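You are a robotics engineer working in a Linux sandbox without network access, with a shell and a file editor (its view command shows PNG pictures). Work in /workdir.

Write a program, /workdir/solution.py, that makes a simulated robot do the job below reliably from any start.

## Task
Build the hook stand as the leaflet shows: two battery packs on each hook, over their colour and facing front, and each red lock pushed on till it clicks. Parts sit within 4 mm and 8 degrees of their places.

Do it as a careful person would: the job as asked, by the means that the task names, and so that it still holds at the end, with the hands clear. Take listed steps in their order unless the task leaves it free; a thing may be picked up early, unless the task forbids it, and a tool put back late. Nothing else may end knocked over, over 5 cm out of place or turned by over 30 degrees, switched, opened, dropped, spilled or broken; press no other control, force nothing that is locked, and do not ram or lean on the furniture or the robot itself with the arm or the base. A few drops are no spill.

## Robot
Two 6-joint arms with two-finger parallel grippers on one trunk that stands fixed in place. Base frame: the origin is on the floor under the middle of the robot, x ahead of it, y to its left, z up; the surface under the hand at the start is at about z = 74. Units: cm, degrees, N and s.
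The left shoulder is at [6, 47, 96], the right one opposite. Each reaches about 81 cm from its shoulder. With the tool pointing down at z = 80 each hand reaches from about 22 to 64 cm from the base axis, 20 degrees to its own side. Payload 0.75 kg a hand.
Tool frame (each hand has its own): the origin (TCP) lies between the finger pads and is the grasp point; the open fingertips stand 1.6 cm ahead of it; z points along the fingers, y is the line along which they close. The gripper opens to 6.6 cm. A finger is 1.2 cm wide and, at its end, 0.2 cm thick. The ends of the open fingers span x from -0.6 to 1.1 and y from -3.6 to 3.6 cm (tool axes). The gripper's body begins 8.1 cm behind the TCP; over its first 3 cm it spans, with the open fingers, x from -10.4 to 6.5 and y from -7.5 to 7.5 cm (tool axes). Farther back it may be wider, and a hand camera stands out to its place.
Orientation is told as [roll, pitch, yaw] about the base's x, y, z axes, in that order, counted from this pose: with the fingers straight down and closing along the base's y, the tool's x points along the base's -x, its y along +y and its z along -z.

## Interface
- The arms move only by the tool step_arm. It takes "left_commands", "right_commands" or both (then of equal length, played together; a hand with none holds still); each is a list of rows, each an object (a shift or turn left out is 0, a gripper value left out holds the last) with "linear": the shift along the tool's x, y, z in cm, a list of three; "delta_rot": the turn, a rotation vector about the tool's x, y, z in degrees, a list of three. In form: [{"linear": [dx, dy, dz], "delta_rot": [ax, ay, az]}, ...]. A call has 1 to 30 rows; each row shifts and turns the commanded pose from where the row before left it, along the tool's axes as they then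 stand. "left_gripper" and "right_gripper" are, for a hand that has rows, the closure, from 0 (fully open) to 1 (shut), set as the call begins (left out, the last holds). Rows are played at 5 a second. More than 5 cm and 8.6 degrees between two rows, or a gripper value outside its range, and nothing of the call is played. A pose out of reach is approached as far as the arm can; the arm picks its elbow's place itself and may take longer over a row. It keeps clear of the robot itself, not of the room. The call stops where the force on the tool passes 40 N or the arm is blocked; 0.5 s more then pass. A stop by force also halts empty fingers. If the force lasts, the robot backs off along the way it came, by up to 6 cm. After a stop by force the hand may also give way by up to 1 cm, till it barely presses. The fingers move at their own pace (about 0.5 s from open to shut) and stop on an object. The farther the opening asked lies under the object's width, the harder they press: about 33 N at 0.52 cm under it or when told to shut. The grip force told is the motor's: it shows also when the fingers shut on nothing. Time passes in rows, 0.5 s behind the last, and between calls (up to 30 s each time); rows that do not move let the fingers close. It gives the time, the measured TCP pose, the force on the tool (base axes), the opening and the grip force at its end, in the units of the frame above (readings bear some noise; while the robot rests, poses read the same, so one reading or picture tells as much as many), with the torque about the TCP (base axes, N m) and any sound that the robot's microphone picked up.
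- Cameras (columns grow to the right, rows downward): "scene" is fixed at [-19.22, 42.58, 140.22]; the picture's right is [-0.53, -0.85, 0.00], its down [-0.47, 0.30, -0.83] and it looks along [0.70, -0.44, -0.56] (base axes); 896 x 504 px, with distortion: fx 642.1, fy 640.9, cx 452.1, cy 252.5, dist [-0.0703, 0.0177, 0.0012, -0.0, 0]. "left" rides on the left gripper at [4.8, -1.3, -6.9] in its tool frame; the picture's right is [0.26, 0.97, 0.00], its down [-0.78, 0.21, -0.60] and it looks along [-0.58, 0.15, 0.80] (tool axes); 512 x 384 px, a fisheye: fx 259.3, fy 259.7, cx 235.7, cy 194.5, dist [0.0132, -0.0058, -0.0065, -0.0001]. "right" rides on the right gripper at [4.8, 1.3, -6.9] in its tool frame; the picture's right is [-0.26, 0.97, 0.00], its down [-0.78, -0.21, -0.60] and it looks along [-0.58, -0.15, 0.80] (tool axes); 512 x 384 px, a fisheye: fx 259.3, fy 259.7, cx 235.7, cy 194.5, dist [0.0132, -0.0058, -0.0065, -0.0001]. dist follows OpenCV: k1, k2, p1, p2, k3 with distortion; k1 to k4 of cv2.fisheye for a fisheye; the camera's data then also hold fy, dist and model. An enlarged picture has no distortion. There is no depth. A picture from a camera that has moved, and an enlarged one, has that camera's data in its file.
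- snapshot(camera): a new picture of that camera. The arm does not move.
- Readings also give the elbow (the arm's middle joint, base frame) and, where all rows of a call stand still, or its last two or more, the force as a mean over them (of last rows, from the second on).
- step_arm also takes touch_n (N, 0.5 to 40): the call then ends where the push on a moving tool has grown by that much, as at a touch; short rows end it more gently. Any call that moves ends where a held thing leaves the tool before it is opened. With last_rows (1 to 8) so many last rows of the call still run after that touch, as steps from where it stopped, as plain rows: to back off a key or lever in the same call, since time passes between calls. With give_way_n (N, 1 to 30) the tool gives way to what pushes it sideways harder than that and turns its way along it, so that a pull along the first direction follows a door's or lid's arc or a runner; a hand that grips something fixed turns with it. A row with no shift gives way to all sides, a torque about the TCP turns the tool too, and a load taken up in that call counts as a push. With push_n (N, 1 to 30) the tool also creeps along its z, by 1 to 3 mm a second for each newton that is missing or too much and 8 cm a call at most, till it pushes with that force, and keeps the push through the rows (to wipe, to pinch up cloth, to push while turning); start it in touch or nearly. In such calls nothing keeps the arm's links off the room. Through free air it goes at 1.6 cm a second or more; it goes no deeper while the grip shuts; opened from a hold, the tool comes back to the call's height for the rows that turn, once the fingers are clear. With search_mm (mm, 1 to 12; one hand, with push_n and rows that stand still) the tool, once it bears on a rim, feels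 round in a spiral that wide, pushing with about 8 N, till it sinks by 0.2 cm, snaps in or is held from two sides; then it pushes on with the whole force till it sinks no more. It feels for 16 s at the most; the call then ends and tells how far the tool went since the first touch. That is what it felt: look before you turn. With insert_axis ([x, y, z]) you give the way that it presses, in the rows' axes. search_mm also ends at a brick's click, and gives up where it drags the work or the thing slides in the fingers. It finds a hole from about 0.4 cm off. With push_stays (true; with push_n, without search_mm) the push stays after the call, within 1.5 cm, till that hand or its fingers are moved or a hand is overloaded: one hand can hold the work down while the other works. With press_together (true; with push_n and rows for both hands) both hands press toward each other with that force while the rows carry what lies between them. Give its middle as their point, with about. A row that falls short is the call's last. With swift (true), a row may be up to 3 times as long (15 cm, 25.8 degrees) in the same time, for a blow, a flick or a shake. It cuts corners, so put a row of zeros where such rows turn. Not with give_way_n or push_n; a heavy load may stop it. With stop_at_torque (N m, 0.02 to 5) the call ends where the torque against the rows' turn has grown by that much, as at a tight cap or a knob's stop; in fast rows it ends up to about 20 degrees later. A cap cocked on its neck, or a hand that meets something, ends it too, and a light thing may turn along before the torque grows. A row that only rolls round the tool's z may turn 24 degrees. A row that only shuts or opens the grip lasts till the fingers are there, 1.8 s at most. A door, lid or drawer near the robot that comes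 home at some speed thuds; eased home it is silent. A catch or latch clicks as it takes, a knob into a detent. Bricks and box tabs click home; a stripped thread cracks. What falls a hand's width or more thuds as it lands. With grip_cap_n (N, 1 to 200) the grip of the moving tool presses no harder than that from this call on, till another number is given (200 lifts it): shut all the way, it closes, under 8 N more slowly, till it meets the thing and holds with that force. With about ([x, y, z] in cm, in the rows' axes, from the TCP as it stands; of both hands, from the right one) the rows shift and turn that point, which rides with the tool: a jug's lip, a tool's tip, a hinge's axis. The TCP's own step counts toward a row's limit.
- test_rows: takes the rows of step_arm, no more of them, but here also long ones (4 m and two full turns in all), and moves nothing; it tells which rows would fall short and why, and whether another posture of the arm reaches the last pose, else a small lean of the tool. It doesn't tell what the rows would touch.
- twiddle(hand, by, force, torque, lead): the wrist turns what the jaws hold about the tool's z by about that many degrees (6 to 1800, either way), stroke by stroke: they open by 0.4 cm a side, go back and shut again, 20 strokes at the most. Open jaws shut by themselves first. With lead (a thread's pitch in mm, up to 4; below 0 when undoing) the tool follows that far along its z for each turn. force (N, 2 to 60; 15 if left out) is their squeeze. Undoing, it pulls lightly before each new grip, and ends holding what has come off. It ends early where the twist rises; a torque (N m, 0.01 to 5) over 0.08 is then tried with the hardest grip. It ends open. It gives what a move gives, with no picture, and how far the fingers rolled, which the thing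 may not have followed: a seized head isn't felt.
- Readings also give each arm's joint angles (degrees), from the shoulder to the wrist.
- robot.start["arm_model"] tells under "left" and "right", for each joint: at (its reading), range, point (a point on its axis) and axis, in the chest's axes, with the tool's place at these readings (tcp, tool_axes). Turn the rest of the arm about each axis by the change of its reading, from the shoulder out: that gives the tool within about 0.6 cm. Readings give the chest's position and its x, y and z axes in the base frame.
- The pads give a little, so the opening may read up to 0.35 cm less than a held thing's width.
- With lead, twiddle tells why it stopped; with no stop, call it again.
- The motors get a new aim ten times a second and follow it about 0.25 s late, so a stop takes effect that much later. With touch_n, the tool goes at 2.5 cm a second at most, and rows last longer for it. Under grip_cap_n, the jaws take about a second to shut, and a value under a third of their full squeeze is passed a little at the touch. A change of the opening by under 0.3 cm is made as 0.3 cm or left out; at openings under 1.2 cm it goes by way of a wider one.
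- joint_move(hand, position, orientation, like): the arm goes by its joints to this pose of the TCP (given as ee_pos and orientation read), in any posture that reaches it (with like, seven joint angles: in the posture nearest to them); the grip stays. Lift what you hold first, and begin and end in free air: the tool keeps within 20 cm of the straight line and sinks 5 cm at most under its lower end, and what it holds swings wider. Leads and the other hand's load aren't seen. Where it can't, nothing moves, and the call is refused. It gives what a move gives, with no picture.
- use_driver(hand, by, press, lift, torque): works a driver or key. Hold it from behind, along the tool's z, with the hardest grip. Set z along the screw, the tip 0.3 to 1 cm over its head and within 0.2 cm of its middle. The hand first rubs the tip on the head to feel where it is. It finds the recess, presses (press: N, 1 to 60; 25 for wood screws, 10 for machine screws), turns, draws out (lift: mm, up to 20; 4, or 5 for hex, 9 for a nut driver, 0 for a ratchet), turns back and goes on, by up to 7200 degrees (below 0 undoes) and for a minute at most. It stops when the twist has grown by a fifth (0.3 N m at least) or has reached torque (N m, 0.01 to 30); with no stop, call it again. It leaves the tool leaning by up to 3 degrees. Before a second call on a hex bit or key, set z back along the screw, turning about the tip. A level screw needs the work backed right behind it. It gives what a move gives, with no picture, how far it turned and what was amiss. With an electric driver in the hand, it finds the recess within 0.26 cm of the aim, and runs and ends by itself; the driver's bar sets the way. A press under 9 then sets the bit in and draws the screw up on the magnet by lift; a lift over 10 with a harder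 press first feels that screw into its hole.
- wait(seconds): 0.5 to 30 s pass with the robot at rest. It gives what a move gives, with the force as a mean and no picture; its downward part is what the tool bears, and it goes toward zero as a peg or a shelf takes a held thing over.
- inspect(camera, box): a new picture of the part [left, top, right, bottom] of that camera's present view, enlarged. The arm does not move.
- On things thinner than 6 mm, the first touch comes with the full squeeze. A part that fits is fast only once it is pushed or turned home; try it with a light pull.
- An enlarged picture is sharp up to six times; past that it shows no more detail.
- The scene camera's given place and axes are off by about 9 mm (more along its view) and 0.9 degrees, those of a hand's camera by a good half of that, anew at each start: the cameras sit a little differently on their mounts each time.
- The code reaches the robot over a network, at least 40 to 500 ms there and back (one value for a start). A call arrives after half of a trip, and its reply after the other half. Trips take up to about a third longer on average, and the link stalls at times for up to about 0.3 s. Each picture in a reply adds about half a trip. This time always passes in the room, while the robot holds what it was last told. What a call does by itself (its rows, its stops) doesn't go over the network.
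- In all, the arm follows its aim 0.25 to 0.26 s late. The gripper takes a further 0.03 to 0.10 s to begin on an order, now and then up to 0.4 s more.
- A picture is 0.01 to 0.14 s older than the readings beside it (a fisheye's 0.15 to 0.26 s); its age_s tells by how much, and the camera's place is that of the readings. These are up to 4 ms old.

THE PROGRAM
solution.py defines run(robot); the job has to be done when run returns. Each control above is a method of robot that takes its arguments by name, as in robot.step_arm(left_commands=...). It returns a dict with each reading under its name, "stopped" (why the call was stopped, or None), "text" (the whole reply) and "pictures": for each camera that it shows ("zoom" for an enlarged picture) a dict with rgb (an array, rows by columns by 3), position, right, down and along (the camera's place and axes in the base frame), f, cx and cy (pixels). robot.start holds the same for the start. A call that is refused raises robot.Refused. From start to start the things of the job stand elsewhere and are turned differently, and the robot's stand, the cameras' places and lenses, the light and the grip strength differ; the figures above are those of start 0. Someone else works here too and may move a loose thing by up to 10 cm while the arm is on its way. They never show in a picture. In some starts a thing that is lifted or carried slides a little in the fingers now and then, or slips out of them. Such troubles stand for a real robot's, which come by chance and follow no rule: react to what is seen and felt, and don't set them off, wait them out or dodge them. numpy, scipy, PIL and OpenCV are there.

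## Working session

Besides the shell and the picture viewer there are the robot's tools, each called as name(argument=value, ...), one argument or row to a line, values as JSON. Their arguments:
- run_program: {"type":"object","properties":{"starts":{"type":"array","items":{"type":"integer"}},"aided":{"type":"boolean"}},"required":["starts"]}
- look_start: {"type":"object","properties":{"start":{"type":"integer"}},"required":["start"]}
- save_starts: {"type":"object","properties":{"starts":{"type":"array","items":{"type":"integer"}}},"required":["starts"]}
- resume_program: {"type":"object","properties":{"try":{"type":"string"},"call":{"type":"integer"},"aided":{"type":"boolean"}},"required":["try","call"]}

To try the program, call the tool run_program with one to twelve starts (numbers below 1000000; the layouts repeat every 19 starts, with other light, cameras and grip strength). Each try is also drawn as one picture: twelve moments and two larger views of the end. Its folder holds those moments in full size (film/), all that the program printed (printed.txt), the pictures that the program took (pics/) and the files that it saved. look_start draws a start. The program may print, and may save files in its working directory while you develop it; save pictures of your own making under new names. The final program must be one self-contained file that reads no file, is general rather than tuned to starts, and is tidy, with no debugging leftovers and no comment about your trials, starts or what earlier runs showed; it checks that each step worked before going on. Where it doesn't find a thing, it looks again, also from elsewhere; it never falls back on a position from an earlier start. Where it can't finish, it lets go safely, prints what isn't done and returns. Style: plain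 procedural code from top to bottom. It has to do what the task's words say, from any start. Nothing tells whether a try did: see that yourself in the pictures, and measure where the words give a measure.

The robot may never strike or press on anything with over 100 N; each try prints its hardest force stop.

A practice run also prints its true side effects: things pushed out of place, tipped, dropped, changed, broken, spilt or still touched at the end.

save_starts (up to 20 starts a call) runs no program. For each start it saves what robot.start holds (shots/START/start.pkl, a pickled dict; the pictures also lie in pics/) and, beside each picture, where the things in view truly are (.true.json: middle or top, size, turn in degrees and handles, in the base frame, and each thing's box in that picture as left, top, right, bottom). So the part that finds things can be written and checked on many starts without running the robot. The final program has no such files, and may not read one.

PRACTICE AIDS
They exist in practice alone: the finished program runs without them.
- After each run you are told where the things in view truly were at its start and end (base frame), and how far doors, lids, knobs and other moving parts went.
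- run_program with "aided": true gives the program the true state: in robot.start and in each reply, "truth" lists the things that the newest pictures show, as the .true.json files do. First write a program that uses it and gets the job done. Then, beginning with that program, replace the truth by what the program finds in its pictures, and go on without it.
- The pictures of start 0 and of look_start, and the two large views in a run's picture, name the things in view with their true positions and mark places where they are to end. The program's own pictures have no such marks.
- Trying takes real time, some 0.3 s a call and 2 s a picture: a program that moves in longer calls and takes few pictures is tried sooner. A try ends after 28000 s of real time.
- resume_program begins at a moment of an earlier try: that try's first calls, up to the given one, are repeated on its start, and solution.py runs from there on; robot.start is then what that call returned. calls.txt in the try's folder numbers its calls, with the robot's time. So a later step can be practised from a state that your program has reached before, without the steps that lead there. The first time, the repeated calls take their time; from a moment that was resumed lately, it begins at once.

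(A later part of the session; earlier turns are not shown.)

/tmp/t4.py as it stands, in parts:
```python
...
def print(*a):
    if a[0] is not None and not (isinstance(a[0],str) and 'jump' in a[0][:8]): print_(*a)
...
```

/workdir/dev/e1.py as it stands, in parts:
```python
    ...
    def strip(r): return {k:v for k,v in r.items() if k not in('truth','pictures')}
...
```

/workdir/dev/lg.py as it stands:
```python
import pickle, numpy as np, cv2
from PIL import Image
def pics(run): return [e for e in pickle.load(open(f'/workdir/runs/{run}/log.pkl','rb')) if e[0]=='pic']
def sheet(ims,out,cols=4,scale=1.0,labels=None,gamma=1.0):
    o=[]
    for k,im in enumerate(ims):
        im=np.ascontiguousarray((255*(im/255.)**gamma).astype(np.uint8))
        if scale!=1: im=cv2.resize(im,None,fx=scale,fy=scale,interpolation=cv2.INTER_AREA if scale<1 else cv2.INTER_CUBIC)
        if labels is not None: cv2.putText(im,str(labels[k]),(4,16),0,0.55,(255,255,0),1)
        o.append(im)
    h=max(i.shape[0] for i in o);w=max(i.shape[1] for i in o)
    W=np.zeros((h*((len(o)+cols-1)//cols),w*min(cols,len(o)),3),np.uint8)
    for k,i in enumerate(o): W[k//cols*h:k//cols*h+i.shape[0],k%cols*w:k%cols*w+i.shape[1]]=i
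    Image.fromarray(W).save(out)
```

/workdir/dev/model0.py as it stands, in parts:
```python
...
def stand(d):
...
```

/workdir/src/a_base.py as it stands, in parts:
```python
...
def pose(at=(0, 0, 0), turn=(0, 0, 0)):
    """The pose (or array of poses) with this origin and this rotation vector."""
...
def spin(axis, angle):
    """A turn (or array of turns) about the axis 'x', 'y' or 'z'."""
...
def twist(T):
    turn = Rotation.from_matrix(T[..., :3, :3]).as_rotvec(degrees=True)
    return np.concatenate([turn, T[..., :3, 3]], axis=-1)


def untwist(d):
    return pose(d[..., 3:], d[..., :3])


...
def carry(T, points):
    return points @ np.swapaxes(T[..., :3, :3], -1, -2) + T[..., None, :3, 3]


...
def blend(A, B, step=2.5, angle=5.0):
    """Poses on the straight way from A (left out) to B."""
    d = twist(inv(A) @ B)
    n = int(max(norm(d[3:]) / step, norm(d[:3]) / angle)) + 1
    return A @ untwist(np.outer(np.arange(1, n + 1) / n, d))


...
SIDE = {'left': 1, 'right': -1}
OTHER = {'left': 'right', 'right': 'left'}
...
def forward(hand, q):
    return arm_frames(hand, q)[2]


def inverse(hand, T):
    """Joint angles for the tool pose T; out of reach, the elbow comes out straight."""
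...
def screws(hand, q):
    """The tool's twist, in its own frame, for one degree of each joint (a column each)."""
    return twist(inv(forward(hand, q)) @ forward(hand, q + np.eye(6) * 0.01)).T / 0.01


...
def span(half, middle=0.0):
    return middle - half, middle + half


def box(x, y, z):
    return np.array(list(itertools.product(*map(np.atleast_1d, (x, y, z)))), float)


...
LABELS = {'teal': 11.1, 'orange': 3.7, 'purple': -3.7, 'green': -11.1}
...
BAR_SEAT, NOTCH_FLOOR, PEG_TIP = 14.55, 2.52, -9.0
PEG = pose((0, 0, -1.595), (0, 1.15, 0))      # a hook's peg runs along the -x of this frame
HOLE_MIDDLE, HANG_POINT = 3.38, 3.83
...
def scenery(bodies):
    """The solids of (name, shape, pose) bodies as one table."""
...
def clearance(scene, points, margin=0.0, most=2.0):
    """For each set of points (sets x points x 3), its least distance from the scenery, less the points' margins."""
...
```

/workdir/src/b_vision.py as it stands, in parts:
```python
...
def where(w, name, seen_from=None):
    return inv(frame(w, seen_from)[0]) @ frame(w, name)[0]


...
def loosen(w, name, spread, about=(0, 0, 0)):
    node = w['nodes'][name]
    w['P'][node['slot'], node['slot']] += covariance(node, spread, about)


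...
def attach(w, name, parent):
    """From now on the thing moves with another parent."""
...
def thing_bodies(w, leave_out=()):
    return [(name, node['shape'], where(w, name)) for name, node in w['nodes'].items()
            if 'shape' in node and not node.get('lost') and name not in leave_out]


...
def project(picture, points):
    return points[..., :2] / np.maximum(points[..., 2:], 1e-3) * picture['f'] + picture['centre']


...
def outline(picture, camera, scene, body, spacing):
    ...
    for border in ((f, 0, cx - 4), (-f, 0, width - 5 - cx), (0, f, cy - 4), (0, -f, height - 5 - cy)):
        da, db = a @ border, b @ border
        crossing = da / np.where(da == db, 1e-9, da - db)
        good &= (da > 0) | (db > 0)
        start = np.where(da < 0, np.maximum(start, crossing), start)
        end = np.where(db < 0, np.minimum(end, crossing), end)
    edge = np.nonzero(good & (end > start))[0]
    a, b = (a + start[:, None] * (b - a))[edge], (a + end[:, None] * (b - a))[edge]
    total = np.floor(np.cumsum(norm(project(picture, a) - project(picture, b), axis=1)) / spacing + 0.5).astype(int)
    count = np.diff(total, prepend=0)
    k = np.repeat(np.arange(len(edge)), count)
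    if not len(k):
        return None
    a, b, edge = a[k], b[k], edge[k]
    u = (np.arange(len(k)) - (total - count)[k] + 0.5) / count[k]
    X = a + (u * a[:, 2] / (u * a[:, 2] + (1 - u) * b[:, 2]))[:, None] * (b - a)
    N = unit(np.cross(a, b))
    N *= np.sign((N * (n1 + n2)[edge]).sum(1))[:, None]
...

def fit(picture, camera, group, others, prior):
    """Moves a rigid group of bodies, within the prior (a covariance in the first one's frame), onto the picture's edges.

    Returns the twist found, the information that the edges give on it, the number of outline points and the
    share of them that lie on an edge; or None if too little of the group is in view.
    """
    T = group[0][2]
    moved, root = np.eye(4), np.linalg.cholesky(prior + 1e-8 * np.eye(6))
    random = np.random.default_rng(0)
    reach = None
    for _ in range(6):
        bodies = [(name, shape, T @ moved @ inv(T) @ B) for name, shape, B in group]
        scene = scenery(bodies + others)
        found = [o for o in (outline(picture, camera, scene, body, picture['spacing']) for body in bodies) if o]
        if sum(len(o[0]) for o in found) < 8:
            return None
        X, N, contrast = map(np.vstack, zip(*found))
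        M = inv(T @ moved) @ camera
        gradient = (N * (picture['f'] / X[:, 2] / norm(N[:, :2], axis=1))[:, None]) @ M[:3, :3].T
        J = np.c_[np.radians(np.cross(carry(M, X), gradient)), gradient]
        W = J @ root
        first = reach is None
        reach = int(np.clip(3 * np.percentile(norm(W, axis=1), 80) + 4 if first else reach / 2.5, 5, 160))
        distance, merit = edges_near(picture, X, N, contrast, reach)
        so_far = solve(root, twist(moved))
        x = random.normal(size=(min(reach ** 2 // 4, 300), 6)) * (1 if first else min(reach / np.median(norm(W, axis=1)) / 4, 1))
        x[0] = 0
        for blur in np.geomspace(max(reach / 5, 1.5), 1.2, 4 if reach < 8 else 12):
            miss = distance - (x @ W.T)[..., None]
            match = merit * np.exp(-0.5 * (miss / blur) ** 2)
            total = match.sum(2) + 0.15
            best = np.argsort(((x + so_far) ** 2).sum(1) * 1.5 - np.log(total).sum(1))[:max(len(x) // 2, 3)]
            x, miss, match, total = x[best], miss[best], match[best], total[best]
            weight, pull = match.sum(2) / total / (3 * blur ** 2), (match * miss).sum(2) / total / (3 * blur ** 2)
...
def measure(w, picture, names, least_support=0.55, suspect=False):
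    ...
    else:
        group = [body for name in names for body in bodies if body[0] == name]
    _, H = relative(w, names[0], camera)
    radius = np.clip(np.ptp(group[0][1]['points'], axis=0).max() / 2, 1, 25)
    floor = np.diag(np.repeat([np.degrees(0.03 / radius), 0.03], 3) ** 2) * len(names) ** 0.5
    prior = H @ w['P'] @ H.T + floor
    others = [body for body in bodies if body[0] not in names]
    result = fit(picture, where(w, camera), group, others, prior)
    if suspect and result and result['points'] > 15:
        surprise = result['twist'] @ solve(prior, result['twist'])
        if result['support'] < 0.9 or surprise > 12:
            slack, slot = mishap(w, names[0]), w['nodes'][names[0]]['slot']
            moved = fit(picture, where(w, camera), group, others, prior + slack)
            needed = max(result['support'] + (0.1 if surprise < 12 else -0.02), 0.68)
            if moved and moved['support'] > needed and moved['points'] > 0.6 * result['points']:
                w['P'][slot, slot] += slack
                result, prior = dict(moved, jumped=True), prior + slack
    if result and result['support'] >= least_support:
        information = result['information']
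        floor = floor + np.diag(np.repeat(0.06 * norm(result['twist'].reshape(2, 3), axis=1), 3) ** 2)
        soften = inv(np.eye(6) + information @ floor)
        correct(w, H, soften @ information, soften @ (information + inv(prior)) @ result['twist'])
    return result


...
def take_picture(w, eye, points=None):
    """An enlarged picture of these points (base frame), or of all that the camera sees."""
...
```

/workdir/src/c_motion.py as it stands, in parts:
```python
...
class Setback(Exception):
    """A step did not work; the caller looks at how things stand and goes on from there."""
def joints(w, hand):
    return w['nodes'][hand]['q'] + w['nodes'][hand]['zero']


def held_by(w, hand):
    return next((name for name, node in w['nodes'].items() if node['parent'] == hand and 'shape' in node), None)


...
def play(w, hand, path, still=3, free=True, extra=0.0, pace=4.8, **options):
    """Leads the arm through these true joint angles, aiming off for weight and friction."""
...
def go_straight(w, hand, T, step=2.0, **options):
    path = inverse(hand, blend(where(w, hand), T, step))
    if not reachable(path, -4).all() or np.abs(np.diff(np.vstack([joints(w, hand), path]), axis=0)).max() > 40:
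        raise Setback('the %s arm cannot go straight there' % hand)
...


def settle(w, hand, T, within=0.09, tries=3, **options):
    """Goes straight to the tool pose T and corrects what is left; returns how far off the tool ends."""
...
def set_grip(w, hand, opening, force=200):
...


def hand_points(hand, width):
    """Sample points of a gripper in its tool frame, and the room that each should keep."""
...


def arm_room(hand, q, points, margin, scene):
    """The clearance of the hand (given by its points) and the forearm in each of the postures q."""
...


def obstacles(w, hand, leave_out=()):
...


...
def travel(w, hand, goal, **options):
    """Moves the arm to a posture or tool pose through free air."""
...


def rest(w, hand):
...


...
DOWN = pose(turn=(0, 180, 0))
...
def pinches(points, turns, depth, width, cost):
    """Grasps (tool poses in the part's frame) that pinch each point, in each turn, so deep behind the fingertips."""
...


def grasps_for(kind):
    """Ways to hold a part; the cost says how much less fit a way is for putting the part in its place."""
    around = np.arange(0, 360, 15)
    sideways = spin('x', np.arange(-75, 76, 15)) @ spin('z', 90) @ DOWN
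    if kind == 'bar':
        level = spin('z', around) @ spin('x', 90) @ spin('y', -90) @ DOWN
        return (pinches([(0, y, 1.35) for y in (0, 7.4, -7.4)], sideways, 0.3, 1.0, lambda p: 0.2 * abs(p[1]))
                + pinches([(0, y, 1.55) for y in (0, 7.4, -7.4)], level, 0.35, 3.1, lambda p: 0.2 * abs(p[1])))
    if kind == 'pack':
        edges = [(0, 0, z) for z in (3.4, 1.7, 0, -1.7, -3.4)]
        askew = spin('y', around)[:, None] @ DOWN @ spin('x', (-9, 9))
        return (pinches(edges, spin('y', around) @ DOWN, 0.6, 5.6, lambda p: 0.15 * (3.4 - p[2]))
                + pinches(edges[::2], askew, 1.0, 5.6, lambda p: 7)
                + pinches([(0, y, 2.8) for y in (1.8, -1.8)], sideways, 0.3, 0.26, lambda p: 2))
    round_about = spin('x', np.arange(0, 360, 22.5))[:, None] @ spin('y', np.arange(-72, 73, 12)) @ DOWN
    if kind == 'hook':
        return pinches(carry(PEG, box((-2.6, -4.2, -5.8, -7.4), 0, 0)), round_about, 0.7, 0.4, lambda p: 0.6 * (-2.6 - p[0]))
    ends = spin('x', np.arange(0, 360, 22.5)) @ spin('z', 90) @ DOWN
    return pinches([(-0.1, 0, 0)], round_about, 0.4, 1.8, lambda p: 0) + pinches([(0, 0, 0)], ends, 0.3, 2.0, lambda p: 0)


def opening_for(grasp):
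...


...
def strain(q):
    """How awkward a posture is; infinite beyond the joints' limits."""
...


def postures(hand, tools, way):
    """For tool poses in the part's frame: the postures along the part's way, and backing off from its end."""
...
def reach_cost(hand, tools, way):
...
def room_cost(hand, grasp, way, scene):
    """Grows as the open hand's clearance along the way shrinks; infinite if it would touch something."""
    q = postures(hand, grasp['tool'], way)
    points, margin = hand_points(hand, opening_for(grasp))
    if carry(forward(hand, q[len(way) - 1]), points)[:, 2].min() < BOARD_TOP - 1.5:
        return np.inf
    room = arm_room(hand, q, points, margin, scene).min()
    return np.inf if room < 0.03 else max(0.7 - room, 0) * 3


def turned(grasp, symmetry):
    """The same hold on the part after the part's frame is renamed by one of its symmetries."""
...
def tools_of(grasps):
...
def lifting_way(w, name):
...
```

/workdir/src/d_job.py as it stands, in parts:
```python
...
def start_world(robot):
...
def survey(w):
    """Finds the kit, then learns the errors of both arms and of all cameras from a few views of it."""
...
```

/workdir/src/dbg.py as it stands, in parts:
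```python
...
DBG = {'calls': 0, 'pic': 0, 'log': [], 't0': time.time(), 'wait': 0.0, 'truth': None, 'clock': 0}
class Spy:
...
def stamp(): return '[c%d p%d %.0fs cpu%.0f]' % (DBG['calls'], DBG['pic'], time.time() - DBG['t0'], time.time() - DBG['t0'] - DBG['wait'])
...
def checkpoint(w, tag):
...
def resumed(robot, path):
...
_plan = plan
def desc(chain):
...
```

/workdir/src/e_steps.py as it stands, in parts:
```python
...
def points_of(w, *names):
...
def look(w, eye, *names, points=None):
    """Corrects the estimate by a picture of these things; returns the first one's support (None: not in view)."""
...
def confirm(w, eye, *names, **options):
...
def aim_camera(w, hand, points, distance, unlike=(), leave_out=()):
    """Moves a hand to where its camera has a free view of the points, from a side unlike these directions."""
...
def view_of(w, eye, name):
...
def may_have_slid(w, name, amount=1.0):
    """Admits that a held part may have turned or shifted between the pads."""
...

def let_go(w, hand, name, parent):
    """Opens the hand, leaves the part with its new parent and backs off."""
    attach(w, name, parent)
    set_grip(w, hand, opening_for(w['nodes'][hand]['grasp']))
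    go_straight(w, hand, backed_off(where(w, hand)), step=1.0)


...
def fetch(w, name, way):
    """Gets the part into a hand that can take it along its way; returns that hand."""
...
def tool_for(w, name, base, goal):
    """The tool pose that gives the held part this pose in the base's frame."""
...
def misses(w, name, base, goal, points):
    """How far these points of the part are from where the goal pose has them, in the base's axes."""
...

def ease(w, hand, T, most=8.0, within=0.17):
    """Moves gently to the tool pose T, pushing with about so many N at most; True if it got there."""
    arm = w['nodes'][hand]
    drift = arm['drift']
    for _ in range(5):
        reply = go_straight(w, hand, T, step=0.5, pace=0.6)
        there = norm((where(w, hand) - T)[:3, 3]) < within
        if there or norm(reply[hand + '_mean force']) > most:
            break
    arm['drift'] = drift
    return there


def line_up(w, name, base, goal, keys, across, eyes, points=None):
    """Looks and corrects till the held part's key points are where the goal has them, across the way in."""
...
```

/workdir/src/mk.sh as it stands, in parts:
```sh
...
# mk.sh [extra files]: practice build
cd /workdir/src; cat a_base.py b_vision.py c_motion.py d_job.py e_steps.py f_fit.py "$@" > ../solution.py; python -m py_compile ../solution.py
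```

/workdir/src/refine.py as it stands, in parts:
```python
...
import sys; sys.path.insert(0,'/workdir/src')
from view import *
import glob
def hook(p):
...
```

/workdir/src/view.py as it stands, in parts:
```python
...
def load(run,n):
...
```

```bash
cd /workdir/src; python - <<'E'
s=open('b_vision.py').read()
s=s.replace("def fit(picture, camera, group, others, prior):","def fit(picture, camera, group, others, prior, start=np.zeros(6), search=3.0):")
s=s.replace("    moved, root = np.eye(4), np.linalg","    moved, root = untwist(start), np.linalg")
s=s.replace("np.clip(3 * np.percentile(norm(W, axis=1), 80) + 4","np.clip(search * np.percentile(norm(W, axis=1), 80) + 4")
s=s.replace("x = random.normal(size=(min(reach ** 2 // 4, 300), 6)) * (1 if first else min(reach / np.median(norm(W, axis=1)) / 4, 1))","x = random.normal(size=(min(reach ** 2 // 4, 300), 6)) * (search / 3 if first else min(reach / np.median(norm(W, axis=1)) / 4, 1))")
s=s.replace('''            moved = fit(picture, where(w, camera), group, others, prior + slack)
            needed = max(result['support'] + (0.1 if surprise < 12 else -0.02), 0.68)
            if moved and moved['support'] > needed and moved['points'] > 0.6 * result['points']:
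                w['P'][slot, slot] += slack
                result, prior = dict(moved, jumped=True), prior + slack
''','''            best, needed = None, max(result['support'] + (0.1 if surprise < 12 else -0.02), 0.68)
            starts = np.random.default_rng(0).multivariate_normal(np.zeros(6), slack, 12 if needed < 0.88 else 0)
            for start in [result['twist'], *starts]:
                moved = fit(picture, where(w, camera), group, others, prior + slack, start, 1.5)
                if moved and moved['support'] > needed and moved['points'] > 0.6 * result['points']:
                    best, needed = moved, moved['support'] + 0.02
                    if needed > 0.92:
                        break
            if best:
                w['P'][slot, slot] += slack
                result, prior = dict(best, jumped=True), prior + slack
''')
open('b_vision.py','w').write(s)
E
time python /tmp/t4.py
```

```text
bar 8 support 0.91 0.92 false jumps 0.0 ok 0.5
[[14.    0.92  0.    0.42  0.7   0.92  6.16]
 [20.    0.91  0.    7.92  1.59  0.92  7.7 ]
 [26.    0.91  0.    2.84  0.92  0.92  5.25]
 [32.    0.93  0.    3.15  1.31  0.94  8.23]]
hook 32 support 0.7 0.81 false jumps 0.0 ok 0.88
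[[44.    0.87  0.    2.11  2.11  0.48 10.43]
 [84.    0.83  0.    1.27  0.91  0.73  6.02]
 [88.    0.76  0.    1.59  1.59  0.29  9.82]
 [90.    0.7   0.    2.6   2.6   0.23  8.14]]
pack 76 support 0.83 0.97 false jumps 0.0 ok 0.86
[[ 98.     0.98   0.     1.11   1.09   0.98   4.16]
 [114.     0.95   0.     2.72   2.28   0.92   4.42]
 [120.     0.99   0.     1.88   1.35   0.95   5.6 ]
 [122.     0.83   0.     2.24   3.15   0.83  14.76]
 [122.     0.83   0.     1.74   1.71   0.95   5.24]
 [160.     0.94   0.     2.02   2.15   0.82  21.1 ]
 [182.     0.98   0.     1.84   1.84   0.11   8.72]
 [186.     0.97   0.     1.06   1.11   0.96   6.06]
 [228.     0.97   0.     0.86   1.11   0.92  13.14]
 [234.     0.95   0.     1.48   1.47   0.77   7.16]
 [234.     0.95   0.     2.1    2.15   0.87   5.12]]
lock 32 support 0.84 0.94 false jumps 0.0 ok 0.56
[[266.     0.9    0.     0.72   0.72   0.44   8.9 ]
 [268.     0.98   0.     0.8    0.63   0.59   4.23]
 [268.     0.98   0.     0.87   0.79   0.6   10.19]
 [270.     0.98   0.     0.74   0.74   0.4    4.86]
 [272.     0.92   0.     0.54   0.54   0.54   4.84]
 [274.     0.98   0.     1.27   1.13   0.61   7.76]
 [274.     0.98   0.     0.54   0.58   0.92   5.5 ]
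 [276.     0.98   0.     0.96   0.96   0.29   5.36]
 [278.     0.85   0.     0.77   0.43   0.87   4.81]
 [294.     0.96   0.     0.55   0.44   0.97   4.27]
 [296.     0.98   0.     0.62   0.54   0.98   4.73]
 [298.     0.91   0.     1.04   1.04   0.29   5.85]
 [300.     0.9    0.     0.51   0.51   0.59   8.  ]
 [300.     0.9    0.     0.88   0.88   0.39   4.51]]
real	0m28.499s
user	0m44.660s
sys	0m0.256s
```

```bash
cd /workdir/src; python - <<'E'
s=open('b_vision.py').read()
s=s.replace("""    total = np.floor(np.cumsum(norm(project(picture, a) - project(picture, b), axis=1)) / spacing + 0.5).astype(int)
""","""    lengths = norm(project(picture, a) - project(picture, b), axis=1)
    total = np.floor(np.cumsum(lengths) / np.clip(lengths.sum() / 45, 5, spacing) + 0.5).astype(int)
""")
s=s.replace("if suspect and result and result['points'] > 15:","if suspect and result and result['points'] > 12:")
open('b_vision.py','w').write(s)
E
time python /tmp/t4.py | tail -12
```

```text
 [122.     0.83   0.     2.24   3.15   0.83  14.76]
 [122.     0.83   0.     1.74   1.71   0.95   5.24]
 [160.     0.94   0.     2.02   2.15   0.82  21.1 ]
 [182.     0.98   0.     1.84   1.84   0.11   8.72]
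 [186.     0.97   0.     1.06   1.11   0.96   6.06]
 [228.     0.97   0.     0.86   1.11   0.92  13.14]
 [234.     0.95   0.     2.1    2.15   0.87   5.12]]
lock 32 support 0.84 0.95 false jumps 0.0 ok 0.88
[[274.     0.98   0.     1.27   0.61   0.88   5.19]
 [276.     0.98   0.     0.96   0.43   0.9    4.03]
 [296.     0.98   0.     0.62   0.42   0.94   4.65]
 [300.     0.93   0.     0.88   0.47   0.86   5.26]]
real	0m26.356s
user	0m42.336s
sys	0m0.260s
```

```bash
cd /workdir/src; cp f_fit.py ../dev/f_fit_old.py; cat > f_fit.py <<'E'


# ---------------------------------------------------------------- mounting parts

# For each kind of part: the points that must be in place, the axes across its way in, the step of that
# way at which it has entered, what to photograph (from its place) and how it may settle when let go.
MOUNTING = {
    'bar': ([(0, -16, 0), (0, 16, 0)], [0, 1], 2, box(span(1), span(17), (0, 7)), (1, 1, 0.5, 0.1, 0.15, 0.3)),
    'hook': ([(0, -1.2, -2), (0, 1.2, -2)], [0, 1], 4, box((-5, 3), span(4), (-3, 5)), (1, 2, 2, 0.1, 0.15, 0.2)),
    'pack': ([(0, 0, HOLE_MIDDLE)], [1, 2], 2, box((-6.5, 3), span(5), (-3, 7)), (2, 3, 3, 0.15, 0.1, 0.1)),
    'lock': ([(1, 0, 0)], [1, 2], 2, box((-3, 5), span(3.5), span(3.5)), (2, 2, 2, 0.1, 0.1, 0.1))}
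GIVE = np.array([0.65, 0.16, 0.15, 0.64, 0.28, 0.6])     # degrees of aim that make a joint press with 1 N m


def way_in(kind, goal):
    """A part's poses from clear of its place, by the mouth, to home."""
    tip, up = PEG_TIP - goal[0, 3], HANG_POINT - HOLE_MIDDLE
    return goal @ pose({
        'bar': [(0, 0, 3.6), (0, 0, 2.5), (0, 0, 1.3), (0, 0, -0.1)],
        'hook': [(-0.3, 0, 3.6), (-0.3, 0, 2.7), (-0.3, 0, 2.1), (0.1, 0, 2.1), (0, 0, 1), (0, 0, -0.1)],
        'pack': [(tip - 1.5, 0, up), (tip - 0.45, 0, up), (tip + 1, 0, up), (0, 0, up), (0, 0, 0.08)],
        'lock': [(-2.6, 0, 0), (-1.5, 0, 0), (-0.4, 0, 0), (0, 0, 0)]}[kind])


def press(w, hand, q, force):
    """Makes the hand, which is stopped by something in the posture q, press on it with this force (base axes)."""
    torque = np.degrees(0.01) * (force @ forward(hand, q)[:3, :3]) @ screws(hand, q)[3:]
    return play(w, hand, [q], free=False, extra=GIVE * torque, pace=1.2)


def hold_stand(w, hand, y):
    """Presses the stand's foot down with the shut fingers, as near to this y of the stand as the hand can get."""
    choices = box(np.arange(-12, 13, 3), np.arange(-90, 91, 22.5), (15, 30, 45, 60), (0, 90, 180, 270))
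    spots = pose(np.outer(choices[:, 0], (0, 1, 0)) + [-10, 0, 0.6])
    tools = (where(w, 'stand') @ spots @ spin('z', choices[:, 1]) @ spin('y', -choices[:, 2]) @ DOWN
             @ spin('z', choices[:, 3]) @ pose((-0.35, 0, -1.6)))
    q = inverse(hand, pose(np.outer((1.8, 3.5), (0, 0, 1))) @ tools[:, None])
    costs = strain(q).max(1) + np.abs(choices[:, 0] - y) / 6 + choices[:, 2] / 60
    scene = obstacles(w, hand)
    for k in np.argsort(costs)[:np.isfinite(costs).sum()]:
        if arm_room(hand, q[k], *hand_points(hand, 0), scene).min() > 1.2:
            set_grip(w, hand, 0)
            travel(w, hand, q[k, 1])
            go_straight(w, hand, tools[k], step=0.7, pace=0.8, free=False)
            press(w, hand, joints(w, hand), np.array([0, 0, -22]))
            return True
    return False


def click_home(w, hand, name, base):
    """Pushes a lock on, harder and harder till it snaps, while the other hand holds the stand."""
    helper = OTHER[hand]
    holding = hold_stand(w, helper, where(w, base, 'stand')[1, 3])
    q, start, along = joints(w, hand), where(w, hand), where(w, base)[:3, 0]
    w['heard'] = ''
    try:
        for force in np.arange(10, 36, 3):
            press(w, hand, q, force * along)
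            print('   push', force, DBG['last'][hand + '_mean force'], (where(w, hand) - start)[:3, 3], DBG['last'][helper + '_mean force'])
            if 'snap' in w['heard'] or (where(w, hand) - start)[:3, 3] @ along > 1.2:
                break
    finally:
        press(w, hand, joints(w, hand), 0 * along)
        if holding:
            press(w, helper, joints(w, helper), 0 * along)
            go_straight(w, helper, pose((0, 0, 3.5)) @ where(w, helper), step=1.0)
            rest(w, helper)
    loosen(w, 'stand', (0, 0, 0.7, 0.2, 0.2, 0))
    if 'snap' not in w['heard']:
        raise Setback('the %s does not click' % name)


def is_home(w, name, base, goal):
    node = w['nodes'][name]
    points = {'bar': box(0, span(16), (0, 3)), 'hook': box((0, -4), span(1.2), -1.5),
              'pack': box(0, span(2), 2), 'lock': box(span(1), 0, 0)}[node['kind']['name']]
    off = min(norm(misses(w, name, base, goal @ s, points), axis=1).max() for s in node['kind']['symmetries'])
    return node['parent'] not in SIDE and not node.get('lost') and off < 0.36


def mount(w, name, base, goal):
    """Takes a part to its place on the base, by sight and by touch, and checks that it stays there."""
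    kind = w['nodes'][name]['kind']['name']
    keys, across, inside, view, settling = MOUNTING[kind]
    way = way_in(kind, goal)
    hand = fetch(w, name, where(w, base) @ way)
    rest(w, OTHER[hand])
    travel(w, hand, tool_for(w, name, base, blend(way[1], way[0] @ inv(way[1]) @ way[0])[-1]))
    may_have_slid(w, name)
    points, eyes = carry(where(w, base) @ goal, view), (hand, 'scene')
    if kind == 'bar':
        unlike = [view_of(w, eye, name) for eye in eyes] + [np.array([0, 1, 0]), np.array([0, 0, 1])]
        aim_camera(w, OTHER[hand], points, 18, unlike, [name, base])
        eyes = (hand, OTHER[hand], 'scene')
    confirm(w, hand, name, base, points=points)
    for eye in eyes[1:]:
        look(w, eye, name, base, points=points)
    try:
        for _ in range(4):
            settle(w, hand, tool_for(w, name, base, way[0]), within=0.3)
            line_up(w, name, base, way[1], keys, across, eyes, points)
            for stop in way[2:inside + 1]:
                ease(w, hand, tool_for(w, name, base, stop))
            may_have_slid(w, name)
            for eye in eyes:
                look(w, eye, name, base, points=points)
            print('entered', misses(w, name, base, way[inside], keys).ravel())
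            if np.abs(misses(w, name, base, way[inside], keys)).max() < 0.4:
                break
        else:
            raise Setback('the %s does not go onto the %s' % (name, base))
        for stop in way[inside + 1:]:
            ease(w, hand, tool_for(w, name, base, stop))
            may_have_slid(w, name, 0.5)
            look(w, hand, name, base, points=points)
        if kind == 'lock':
            click_home(w, hand, name, base)
    except Setback:
        if still_holds(w, hand):
            ease(w, hand, tool_for(w, name, base, way[0]))
        raise
    let_go(w, hand, name, base)
    loosen(w, name, settling, keys[0] if kind == 'pack' else (0, 0, 0))
    supports = [look(w, eye, name, base, points=points_of(w, name)) or 0 for eye in eyes]
    print('final', twist(inv(goal) @ where(w, name, base)), np.array(supports))
    if max(supports) < 0.6 or not is_home(w, name, base, goal):
        raise Setback('the %s does not sit right' % name)


def steps_of_job():
    """(part, what it is mounted on, its pose there), in the leaflet's order."""
    hooks = ['hook %d' % (k + 1) for k in range(4)]
    steps = [('crossbar', 'stand', pose((0, 0, BAR_SEAT)))]
    steps += [(hook, 'crossbar', pose((0, y, NOTCH_FLOOR))) for hook, y in zip(hooks, LABELS.values())]
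    for turn, x in ((1, -3.05), (2, -5.45)):
        steps += [('%s pack %d' % (colour, turn), hook, PEG @ pose((x, 0, -HANG_POINT))) for hook, colour in zip(hooks, LABELS)]
    return steps + [(hook.replace('hook', 'lock'), hook, PEG @ pose((PEG_TIP + 0.08, 0, 0))) for hook in hooks]
E
python - <<'E'
s=open('/workdir/src/e_steps.py').read()
s=s.replace('''def let_go(''','''def still_holds(w, hand):
    arm = w['nodes'][hand]
    return held_by(w, hand) is not None and arm['width'] > max(arm['grasp']['width'] - 0.7, 0.1)


def let_go(''')
s=s.replace("def ease(w, hand, T, most=8.0, within=0.17):","def ease(w, hand, T, most=6.0, within=0.17):")
open('/workdir/src/e_steps.py','w').write(s)
E
cat > /tmp/t2.py <<'E'
import sys; sys.path.insert(0,'/workdir/src')
from view import *
LAY={0:(35.8,-5),1:(35.8,10),2:(40.8,0),3:(40.8,-5),4:(35.8,0),5:(40.8,5),7:(35.8,5),8:(40.8,-10),9:(30.8,0),10:(40.8,10),11:(30.8,-5),14:(30.8,-10),15:(30.8,5),18:(45.8,5)}
for L in map(int,sys.argv[2:]):
    w=start_world(Fake); x0,y0=LAY[L]; w['nodes']['kit']['T']=pose((x0+20,y0,74.8)); print('layout',L,LAY[L])
    for name,base,goal in steps_of_job():
        if any(k in name for k in sys.argv[1].split(',')):
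            t=time.time(); way=where(w,base)@way_in(w['nodes'][name]['kind']['name'],goal)
            cost,chain=_plan(w,name,way)
            print('  %-14s %.1fs cost %.1f %s'%(name,time.time()-t,cost,desc(chain)))
        w['nodes'][name].update(parent=base,T=goal)
E
sed -i "s/^from view import \*/from view import *\nfrom view import _plan/" /tmp/t2.py
export OMP_NUM_THREADS=1; (python /tmp/t2.py "green,lock" 3 8 > /tmp/o1.txt &) ; python /tmp/t2.py "green,lock" 1 10 18; sleep 5; cat /tmp/o1.txt
```

```text
layout 1 (35.8, 10)
  green pack 1   0.2s cost 3.8 l pt[0,0,1.7] z[0.7,0,-0.7] y[0,1,0]
  green pack 2   0.2s cost 5.6 l pt[0,1.8,2.8] z[0,-0.5,-0.9] y[1,0,0]
  lock 1         8.0s cost 9.9 r pt[0,0,0] z[0,0,-1] y[1,0,0] > l pt[-0.1,0,0] z[-0.2,0,1] y[0,1,0] @[32,-2,86]
  lock 2         0.2s cost 2.0 r pt[-0.1,0,0] z[0.6,0,-0.8] y[0,1,0]
  lock 3         0.2s cost 1.5 r pt[-0.1,0,0] z[0.6,0,-0.8] y[0,1,0]
  lock 4         0.2s cost 1.4 r pt[-0.1,0,0] z[0.2,0,-1] y[0,1,0]
layout 10 (40.8, 10)
  green pack 1   0.9s cost 6.5 l pt[0,0,3.4] z[-0.3,0,-1] y[0,1,0] > r pt[0,0,0] z[1,0,-0.3] y[0,1,0] @[37,-3,84]
  green pack 2   0.7s cost 7.0 l pt[0,-1.8,2.8] z[0,-0.5,-0.9] y[1,0,0] > r pt[0,0,0] z[1,0,-0.3] y[0,1,0] @[37,-3,84]
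  lock 1         6.5s cost 9.9 r pt[0,0,0] z[0,0,-1] y[1,0,0] > l pt[-0.1,0,0] z[-0.2,0,1] y[0,1,0] @[37,-2,86]
  lock 2         0.1s cost 2.1 r pt[-0.1,0,0] z[0.6,0,-0.8] y[0,1,0]
  lock 3         0.2s cost 1.7 r pt[-0.1,0,0] z[0.6,0,-0.8] y[0,1,0]
  lock 4         0.1s cost 1.4 r pt[-0.1,0,0] z[0.2,0,-1] y[0,1,0]
layout 18 (45.8, 5)
  green pack 1   0.8s cost 6.6 l pt[0,1.8,2.8] z[0,-0.7,-0.7] y[1,0,0] > r pt[0,0,-1.7] z[1,0,-0.3] y[0,1,0] @[42,4,85]
  green pack 2   0.1s cost inf NONE
  lock 1         5.7s cost 10.2 r pt[0,0,0] z[0,0,-1] y[1,0,0] > l pt[-0.1,0,0] z[0.6,0,0.8] y[0,1,0] @[42,-7,86]
  lock 2         0.1s cost 2.4 r pt[-0.1,0,0] z[0.6,0,-0.8] y[0,1,0]
  lock 3         0.1s cost 2.1 r pt[-0.1,0,0] z[0.6,0,-0.8] y[0,1,0]
  lock 4         0.1s cost 1.8 r pt[-0.1,0,0] z[0.2,0,-1] y[0,1,0]
layout 3 (40.8, -5)
  green pack 1   1.3s cost 6.5 l pt[0,0,3.4] z[-0.3,0,-1] y[0,1,0] > r pt[0,0,-1.7] z[1,0,-0.3] y[0,1,0] @[37,-5,85]
  green pack 2   0.1s cost inf NONE
  lock 1         0.2s cost 1.8 r pt[-0.1,0,0] z[0.6,0,-0.8] y[0,1,0]
  lock 2         0.2s cost 1.5 r pt[-0.1,0,0] z[0.2,0,-1] y[0,1,0]
  lock 3         0.2s cost 1.6 r pt[-0.1,0,0] z[0,0,-1] y[0,1,0]
  lock 4         0.2s cost 1.4 r pt[-0.1,0,0] z[-0.2,0,-1] y[0,1,0]
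layout 8 (40.8, -10)
  green pack 1   1.2s cost 6.6 l pt[0,1.8,2.8] z[0,-0.7,-0.7] y[1,0,0] > r pt[0,0,-1.7] z[1,0,-0.3] y[0,1,0] @[44,1,85]
  green pack 2   0.1s cost inf NONE
  lock 1         0.2s cost 1.7 r pt[-0.1,0,0] z[0.2,0,-1] y[0,1,0]
  lock 2         0.2s cost 1.6 r pt[-0.1,0,0] z[0,0,-1] y[0,1,0]
  lock 3         0.2s cost 1.6 r pt[-0.1,0,0] z[0,0,-1] y[0,1,0]
  lock 4         0.2s cost 1.3 r pt[-0.1,0,0] z[-0.2,0,-1] y[0,1,0]
```

```bash
cat > /tmp/t5.py <<'E'
import sys; sys.path.insert(0,'/workdir/src')
from view import *
LAY={3:(40.8,-5),8:(40.8,-10),18:(45.8,5)}
for L in LAY:
    w=start_world(Fake); x0,y0=LAY[L]; w['nodes']['kit']['T']=pose((x0+20,y0,74.8)); print('layout',L,LAY[L])
    for name,base,goal in steps_of_job():
        if name=='green pack 2':
            way=lifting_way(w,name); G=w['nodes'][name]['kind']['grasps']; sc=scenery(thing_bodies(w,[name])); c=reach_cost('left',tools_of(G),way); out=[]
            for k in np.nonzero(np.isfinite(c))[0]:
                q=postures('left',G[k]['tool'],way); pts,m=hand_points('left',opening_for(G[k])); r=arm_room('left',q,pts,m,sc)
                j=r.argmin(); P=carry(forward('left',q[j]),pts); per={o:clearance(scenery([b for b in thing_bodies(w,[name]) if b[0]==o]),P[None],m)[0] for o in set(sc['owner'])}; o=min(per,key=per.get)
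                out.append((r.min(),c[k],j,o,G[k]))
            for r,c,j,o,g in sorted(out,key=lambda e:-e[0])[:7]: print('  room %.2f cost %.1f step %d %s'%(r,c,j,o),g['point'],g['tool'][:3,2],g['tool'][:3,0],g['width'])
        w['nodes'][name].update(parent=base,T=goal)
E
python /tmp/t5.py
```

```text
layout 3 (40.8, -5)
  room -0.16 cost 2.0 step 0 stand [0. 0. 0.] [ 0.86 -0.16 -0.49] [-0.5   0.   -0.87] 5.6
  room -0.16 cost 2.4 step 0 stand [0.  0.  3.4] [ 0.95 -0.16 -0.26] [-0.26  0.   -0.97] 5.6
  room -0.16 cost 2.1 step 1 stand [0.  0.  3.4] [ 0.86 -0.16 -0.49] [-0.5   0.   -0.87] 5.6
  room -0.16 cost 0.6 step 1 stand [0.  0.  3.4] [ 0.86 -0.16 -0.49] [0.5  0.   0.87] 5.6
  room -0.41 cost 0.5 step 2 stand [0.  0.  3.4] [ 0.7  -0.16 -0.7 ] [0.71 0.   0.71] 5.6
  room -0.41 cost 0.8 step 1 stand [0. 0. 0.] [ 0.7  -0.16 -0.7 ] [0.71 0.   0.71] 5.6
  room -0.50 cost 1.7 step 2 crossbar [0.  0.  3.4] [ 0.7  -0.16 -0.7 ] [-0.71  0.   -0.71] 5.6
layout 8 (40.8, -10)
  room -0.16 cost 2.2 step 1 stand [0.  0.  3.4] [ 0.95 -0.16 -0.26] [-0.26  0.   -0.97] 5.6
  room -0.16 cost 1.9 step 2 stand [0.  0.  3.4] [ 0.86 -0.16 -0.49] [-0.5   0.   -0.87] 5.6
  room -0.16 cost 0.4 step 0 stand [0.  0.  3.4] [ 0.86 -0.16 -0.49] [0.5  0.   0.87] 5.6
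  room -0.16 cost 1.9 step 1 stand [0. 0. 0.] [ 0.86 -0.16 -0.49] [-0.5   0.   -0.87] 5.6
  room -0.41 cost 0.2 step 2 stand [0.  0.  3.4] [ 0.7  -0.16 -0.7 ] [0.71 0.   0.71] 5.6
  room -0.41 cost 0.3 step 2 stand [0. 0. 0.] [ 0.7  -0.16 -0.7 ] [0.71 0.   0.71] 5.6
  room -0.50 cost 1.4 step 2 crossbar [0.  0.  3.4] [ 0.7  -0.16 -0.7 ] [-0.71  0.   -0.71] 5.6
layout 18 (45.8, 5)
  room -0.16 cost 3.0 step 0 stand [0. 0. 0.] [ 0.86 -0.16 -0.49] [-0.5   0.   -0.87] 5.6
  room -0.41 cost 1.2 step 2 stand [0.  0.  3.4] [ 0.7  -0.16 -0.7 ] [0.71 0.   0.71] 5.6
  room -0.50 cost 2.3 step 2 crossbar [0.  0.  3.4] [ 0.7  -0.16 -0.7 ] [-0.71  0.   -0.71] 5.6
  room -0.83 cost 2.4 step 1 stand [0.  0.  1.7] [ 0.97  0.   -0.26] [-0.26  0.   -0.97] 5.6
  room -0.83 cost 2.3 step 2 stand [0.  0.  3.4] [ 0.97  0.   -0.26] [-0.26  0.   -0.97] 5.6
  room -0.85 cost 3.2 step 2 kit [0.  0.  3.4] [1. 0. 0.] [ 0.  0. -1.] 5.6
  room -0.85 cost 3.2 step 1 kit [0.  0.  1.7] [1. 0. 0.] [ 0.  0. -1.] 5.6
```

```bash
cd /workdir/src; sed -i "s/spin('x', (-9, 9))/spin('x', (-13, 13))/; s/pinches(edges\[::2\], askew, 1.0, 5.6/pinches(edges[::2], askew, 1.1, 5.6/" c_motion.py; python /tmp/t2.py "green" 3 8 18
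cat > x_b.py <<'E'


def run(robot):
    if 'pictures' in robot.start and len(robot.start['pictures']) == 3:
        w = start_world(Spy(robot)); survey(w); checkpoint(w, 'survey'); todo = steps_of_job()
    else:
        w, tag = resumed(robot, open('/workdir/src/resume.txt').read().strip()); todo = steps_of_job()
        todo = todo[(['survey'] + [s[0] for s in todo]).index(tag):]
    failed = []
    for name, base, goal in todo:
        if base in failed: failed.append(name); continue
        for attempt in range(2):
            try:
                mount(w, name, base, goal); checkpoint(w, name); break
            except Setback as e:
                print('SETBACK', e, stamp(), [w['nodes'][h]['width'] for h in SIDE]); checkpoint(w, 'setback ' + name)
                if w['nodes'][name]['parent'] in SIDE and not still_holds(w, w['nodes'][name]['parent']):
                    attach(w, name, 'kit'); w['nodes'][name]['lost'] = True
                for h in SIDE:
                    if not held_by(w, h): rest(w, h)
                take_picture(w, 'scene'); print([(t['name'], t.get('middle')) for t in DBG['truth'] or [] if name.split()[-2 if ' ' in name else 0][-3:] in t['name']])
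                if w['nodes'][name].get('lost'): failed.append(name); break
        else:
            failed.append(name)
            if w['nodes'][name]['parent'] in SIDE: print('STUCK'); return
            w['nodes'][name]['lost'] = True
    for h in SIDE: rest(w, h)
    print('failed', failed, stamp())
    open('full.txt', 'w')
E
python - <<'E'
import json
t=json.load(open('/workdir/shots/0/'+[f for f in __import__('os').listdir('/workdir/shots/0') if f.endswith('.json')][0])) if any(f.endswith('.json') for f in __import__('os').listdir('/workdir/shots/0')) else None
print(__import__('os').listdir('/workdir/shots/0'), str(t)[:400])
E
find /workdir -name "*.true.json" | head -3
```

```text
layout 3 (40.8, -5)
  green pack 1   1.2s cost 6.5 l pt[0,0,3.4] z[-0.3,0,-1] y[0,1,0] > r pt[0,0,-1.7] z[1,0,-0.3] y[0,1,0] @[37,-5,85]
  green pack 2   4.1s cost 19.3 l pt[0,0,3.4] z[0.8,-0.2,-0.5] y[0.2,1,0.1] > r pt[0,0,-3.4] z[0.5,0,0.9] y[0,1,0] @[37,7,86] > l pt[0,0,0] z[-0.9,0,-0.5] y[0,1,0] @[37,-16,84] > r pt[0,0,3.4] z[1,0,0] y[0,1,0] @[38,7,84]
layout 8 (40.8, -10)
  green pack 1   1.1s cost 6.6 l pt[0,1.8,2.8] z[0,-0.7,-0.7] y[1,0,0] > r pt[0,0,-1.7] z[1,0,-0.3] y[0,1,0] @[44,1,85]
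  green pack 2   4.1s cost 19.1 l pt[0,0,3.4] z[0.8,-0.2,-0.5] y[0.2,1,0.1] > r pt[0,0,-3.4] z[0.5,0,0.9] y[0,1,0] @[37,2,86] > l pt[0,0,0] z[-0.9,0,-0.5] y[0,1,0] @[37,-9,84] > r pt[0,0,3.4] z[1,0,0] y[0,1,0] @[38,2,84]
layout 18 (45.8, 5)
  green pack 1   0.9s cost 6.6 l pt[0,1.8,2.8] z[0,-0.7,-0.7] y[1,0,0] > r pt[0,0,-1.7] z[1,0,-0.3] y[0,1,0] @[42,4,85]
  green pack 2   0.1s cost inf NONE
['start.pkl', 'pics'] None
/workdir/shots/3/pics/000_scene.true.json
/workdir/shots/3/pics/000_right.true.json
/workdir/shots/3/pics/000_left.true.json
```

```bash
cd /workdir/src; sed -i "s/askew = spin('y', around)\[:, None\] @ DOWN @ spin('x', (-13, 13))/askew = spin('z', (-15, 15))[:, None] @ spin('y', (-75, -60, -45, -30)) @ DOWN/; s/pinches(edges\[::2\], askew, 1.1, 5.6/pinches(edges, askew, 1.4, 5.5/" c_motion.py; python /tmp/t5.py; python /tmp/t2.py "green pack 2" 3 8 18
```

```text
layout 3 (40.8, -5)
  room 0.16 cost 2.8 step 2 stand [0.  0.  3.4] [ 0.93 -0.25 -0.26] [-0.25  0.07 -0.97] 5.5
  room -0.11 cost 0.9 step 0 stand [0.  0.  1.7] [ 0.84 -0.22 -0.5 ] [ 0.48 -0.13  0.87] 5.5
  room -0.11 cost 1.0 step 2 stand [0.  0.  3.4] [ 0.84 -0.22 -0.5 ] [ 0.48 -0.13  0.87] 5.5
  room -0.15 cost 2.4 step 1 stand [0. 0. 0.] [ 0.84 -0.22 -0.5 ] [-0.48  0.13 -0.87] 5.5
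  room -0.15 cost 2.5 step 0 stand [0.  0.  3.4] [ 0.84 -0.22 -0.5 ] [-0.48  0.13 -0.87] 5.5
  room -0.15 cost 2.5 step 2 stand [0.  0.  1.7] [ 0.84 -0.22 -0.5 ] [-0.48  0.13 -0.87] 5.5
  room -0.35 cost 2.9 step 2 kit [0.  0.  1.7] [ 0.93 -0.25 -0.26] [-0.25  0.07 -0.97] 5.5
layout 8 (40.8, -10)
  room 0.16 cost 2.3 step 2 stand [0.  0.  3.4] [ 0.93 -0.25 -0.26] [-0.25  0.07 -0.97] 5.5
  room -0.11 cost 0.7 step 0 stand [0.  0.  1.7] [ 0.84 -0.22 -0.5 ] [ 0.48 -0.13  0.87] 5.5
  room -0.11 cost 0.7 step 1 stand [0.  0.  3.4] [ 0.84 -0.22 -0.5 ] [ 0.48 -0.13  0.87] 5.5
  room -0.15 cost 2.2 step 2 stand [0.  0.  1.7] [ 0.84 -0.22 -0.5 ] [-0.48  0.13 -0.87] 5.5
  room -0.15 cost 2.2 step 1 stand [0. 0. 0.] [ 0.84 -0.22 -0.5 ] [-0.48  0.13 -0.87] 5.5
  room -0.15 cost 2.2 step 1 stand [0.  0.  3.4] [ 0.84 -0.22 -0.5 ] [-0.48  0.13 -0.87] 5.5
  room -0.35 cost 2.4 step 2 kit [0.  0.  1.7] [ 0.93 -0.25 -0.26] [-0.25  0.07 -0.97] 5.5
layout 18 (45.8, 5)
  room -0.47 cost 2.2 step 1 stand [0.  0.  3.4] [ 0.68 -0.18 -0.71] [-0.68  0.18 -0.71] 5.5
  room -0.47 cost 2.5 step 1 stand [0.  0.  1.7] [ 0.68 -0.18 -0.71] [-0.68  0.18 -0.71] 5.5
  room -0.83 cost 2.4 step 1 stand [0.  0.  1.7] [ 0.97  0.   -0.26] [-0.26  0.   -0.97] 5.6
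  room -0.83 cost 2.3 step 2 stand [0.  0.  3.4] [ 0.97  0.   -0.26] [-0.26  0.   -0.97] 5.6
  room -0.85 cost 3.2 step 2 kit [0.  0.  3.4] [1. 0. 0.] [ 0.  0. -1.] 5.6
  room -0.85 cost 3.2 step 1 kit [0.  0.  1.7] [1. 0. 0.] [ 0.  0. -1.] 5.6
  room -0.88 cost 0.3 step 2 stand [0.  0.  3.4] [ 0.97  0.   -0.26] [0.26 0.   0.97] 5.6
layout 3 (40.8, -5)
  green pack 2   2.6s cost 21.1 l pt[0,0,3.4] z[0.9,-0.2,-0.3] y[0.3,1,0] > r pt[0,0,0] z[-0.7,0,0.7] y[0,1,0] @[38,-6,87] > l pt[0,0,3.4] z[-0.5,0,-0.9] y[0,1,0] @[37,-18,85] > r pt[0,0,0] z[1,0,-0.3] y[0,1,0] @[37,-17,84]
layout 8 (40.8, -10)
  green pack 2   3.0s cost 20.6 l pt[0,0,3.4] z[0.9,-0.2,-0.3] y[0.3,1,0] > r pt[0,0,0] z[-0.7,0,0.7] y[0,1,0] @[38,-11,87] > l pt[0,0,3.4] z[-0.5,0,-0.9] y[0,1,0] @[37,-12,85] > r pt[0,0,0] z[1,0,-0.3] y[0,1,0] @[37,1,84]
layout 18 (45.8, 5)
  green pack 2   0.2s cost inf NONE
```

```bash
cd /workdir/src; python - <<'E'
s=open('c_motion.py').read()
s=s.replace("""        askew = spin('z', (-15, 15))[:, None] @ spin('y', (-75, -60, -45, -30)) @ DOWN
""","""        askew = spin('z', (-14, -8, 8, 14))[:, None] @ spin('y', (-80, -70, -60, -50)) @ DOWN
""").replace("pinches(edges, askew, 1.4, 5.5","pinches(edges[:3], askew, 1.1, 5.5")
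s=s.replace("""    room = arm_room(hand, q, points, margin, scene).min()
    return np.inf if room < 0.03 else max(0.7 - room, 0) * 3
""","""    room = arm_room(hand, q, points, margin, scene).min()
    if room < 0.03 and (room < -0.3 or arm_room(hand, q, points, margin / 2, scene).min() < 0.03):
        return np.inf
    return max(0.7 - room, 0) * 3 + max(-room, 0) * 15
""")
open('c_motion.py','w').write(s)
E
python /tmp/t5.py; python /tmp/t2.py "green pack 2" 3 8 18
```

```text
layout 3 (40.8, -5)
  room 0.34 cost 3.1 step 2 stand [0.  0.  3.4] [ 0.96 -0.24 -0.17] [-0.17  0.04 -0.98] 5.5
  room 0.04 cost 2.3 step 0 stand [0.  0.  3.4] [ 0.91 -0.23 -0.34] [-0.33  0.08 -0.94] 5.5
  room 0.04 cost 2.4 step 0 stand [0.  0.  1.7] [ 0.91 -0.23 -0.34] [-0.33  0.08 -0.94] 5.5
  room -0.12 cost 0.9 step 0 stand [0.  0.  3.4] [ 0.84 -0.21 -0.5 ] [ 0.49 -0.12  0.87] 5.5
  room -0.12 cost 0.8 step 0 stand [0.  0.  1.7] [ 0.84 -0.21 -0.5 ] [ 0.49 -0.12  0.87] 5.5
  room -0.15 cost 0.3 step 2 kit [0.  0.  3.4] [ 0.91 -0.23 -0.34] [ 0.33 -0.08  0.94] 5.5
  room -0.17 cost 2.4 step 2 stand [0.  0.  3.4] [ 0.84 -0.21 -0.5 ] [-0.49  0.12 -0.87] 5.5
layout 8 (40.8, -10)
  room 0.34 cost 2.6 step 0 stand [0.  0.  3.4] [ 0.96 -0.24 -0.17] [-0.17  0.04 -0.98] 5.5
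  room 0.04 cost 2.0 step 0 stand [0.  0.  3.4] [ 0.91 -0.23 -0.34] [-0.33  0.08 -0.94] 5.5
  room 0.04 cost 2.0 step 2 stand [0.  0.  1.7] [ 0.91 -0.23 -0.34] [-0.33  0.08 -0.94] 5.5
  room -0.12 cost 0.6 step 1 stand [0.  0.  1.7] [ 0.84 -0.21 -0.5 ] [ 0.49 -0.12  0.87] 5.5
  room -0.12 cost 0.6 step 2 stand [0.  0.  3.4] [ 0.84 -0.21 -0.5 ] [ 0.49 -0.12  0.87] 5.5
  room -0.15 cost 0.3 step 2 kit [0.  0.  3.4] [ 0.91 -0.23 -0.34] [ 0.33 -0.08  0.94] 5.5
  room -0.17 cost 2.1 step 0 stand [0. 0. 0.] [ 0.84 -0.21 -0.5 ] [-0.49  0.12 -0.87] 5.5
layout 18 (45.8, 5)
  room -0.15 cost 1.4 step 2 kit [0.  0.  3.4] [ 0.91 -0.23 -0.34] [ 0.33 -0.08  0.94] 5.5
  room -0.20 cost 3.6 step 2 stand [0.  0.  3.4] [ 0.98 -0.14 -0.17] [-0.17  0.02 -0.98] 5.5
  room -0.45 cost 0.5 step 0 stand [0.  0.  3.4] [ 0.93 -0.13 -0.34] [ 0.34 -0.05  0.94] 5.5
  room -0.46 cost 2.8 step 1 stand [0.  0.  1.7] [ 0.93 -0.13 -0.34] [-0.34  0.05 -0.94] 5.5
  room -0.46 cost 2.7 step 2 stand [0.  0.  3.4] [ 0.93 -0.13 -0.34] [-0.34  0.05 -0.94] 5.5
  room -0.56 cost 1.3 step 1 stand [0.  0.  3.4] [ 0.86 -0.12 -0.5 ] [ 0.5  -0.07  0.87] 5.5
  room -0.56 cost 1.2 step 1 stand [0.  0.  1.7] [ 0.86 -0.12 -0.5 ] [ 0.5  -0.07  0.87] 5.5
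layout 3 (40.8, -5)
  green pack 2   2.6s cost 20.0 l pt[0,0,0] z[0.8,-0.2,-0.5] y[0.2,1,0] > r pt[0,-1.8,2.8] z[0,0.5,-0.9] y[1,0,0] @[44,-4,85]
layout 8 (40.8, -10)
  green pack 2   2.6s cost 19.8 l pt[0,0,0] z[0.8,-0.2,-0.5] y[0.2,1,0] > r pt[0,-1.8,2.8] z[0,0.5,-0.9] y[1,0,0] @[44,3,85]
layout 18 (45.8, 5)
  green pack 2   2.5s cost 22.7 l pt[0,0,3.4] z[0.9,-0.2,-0.3] y[0.2,1,0] > r pt[0,0,0] z[-1,0,0.3] y[0,1,0] @[43,-7,86] > l pt[0,0,-3.4] z[0.3,0,1] y[0,1,0] @[42,-7,84] > r pt[0,0,3.4] z[1,0,-0.3] y[0,1,0] @[42,-7,86]
```

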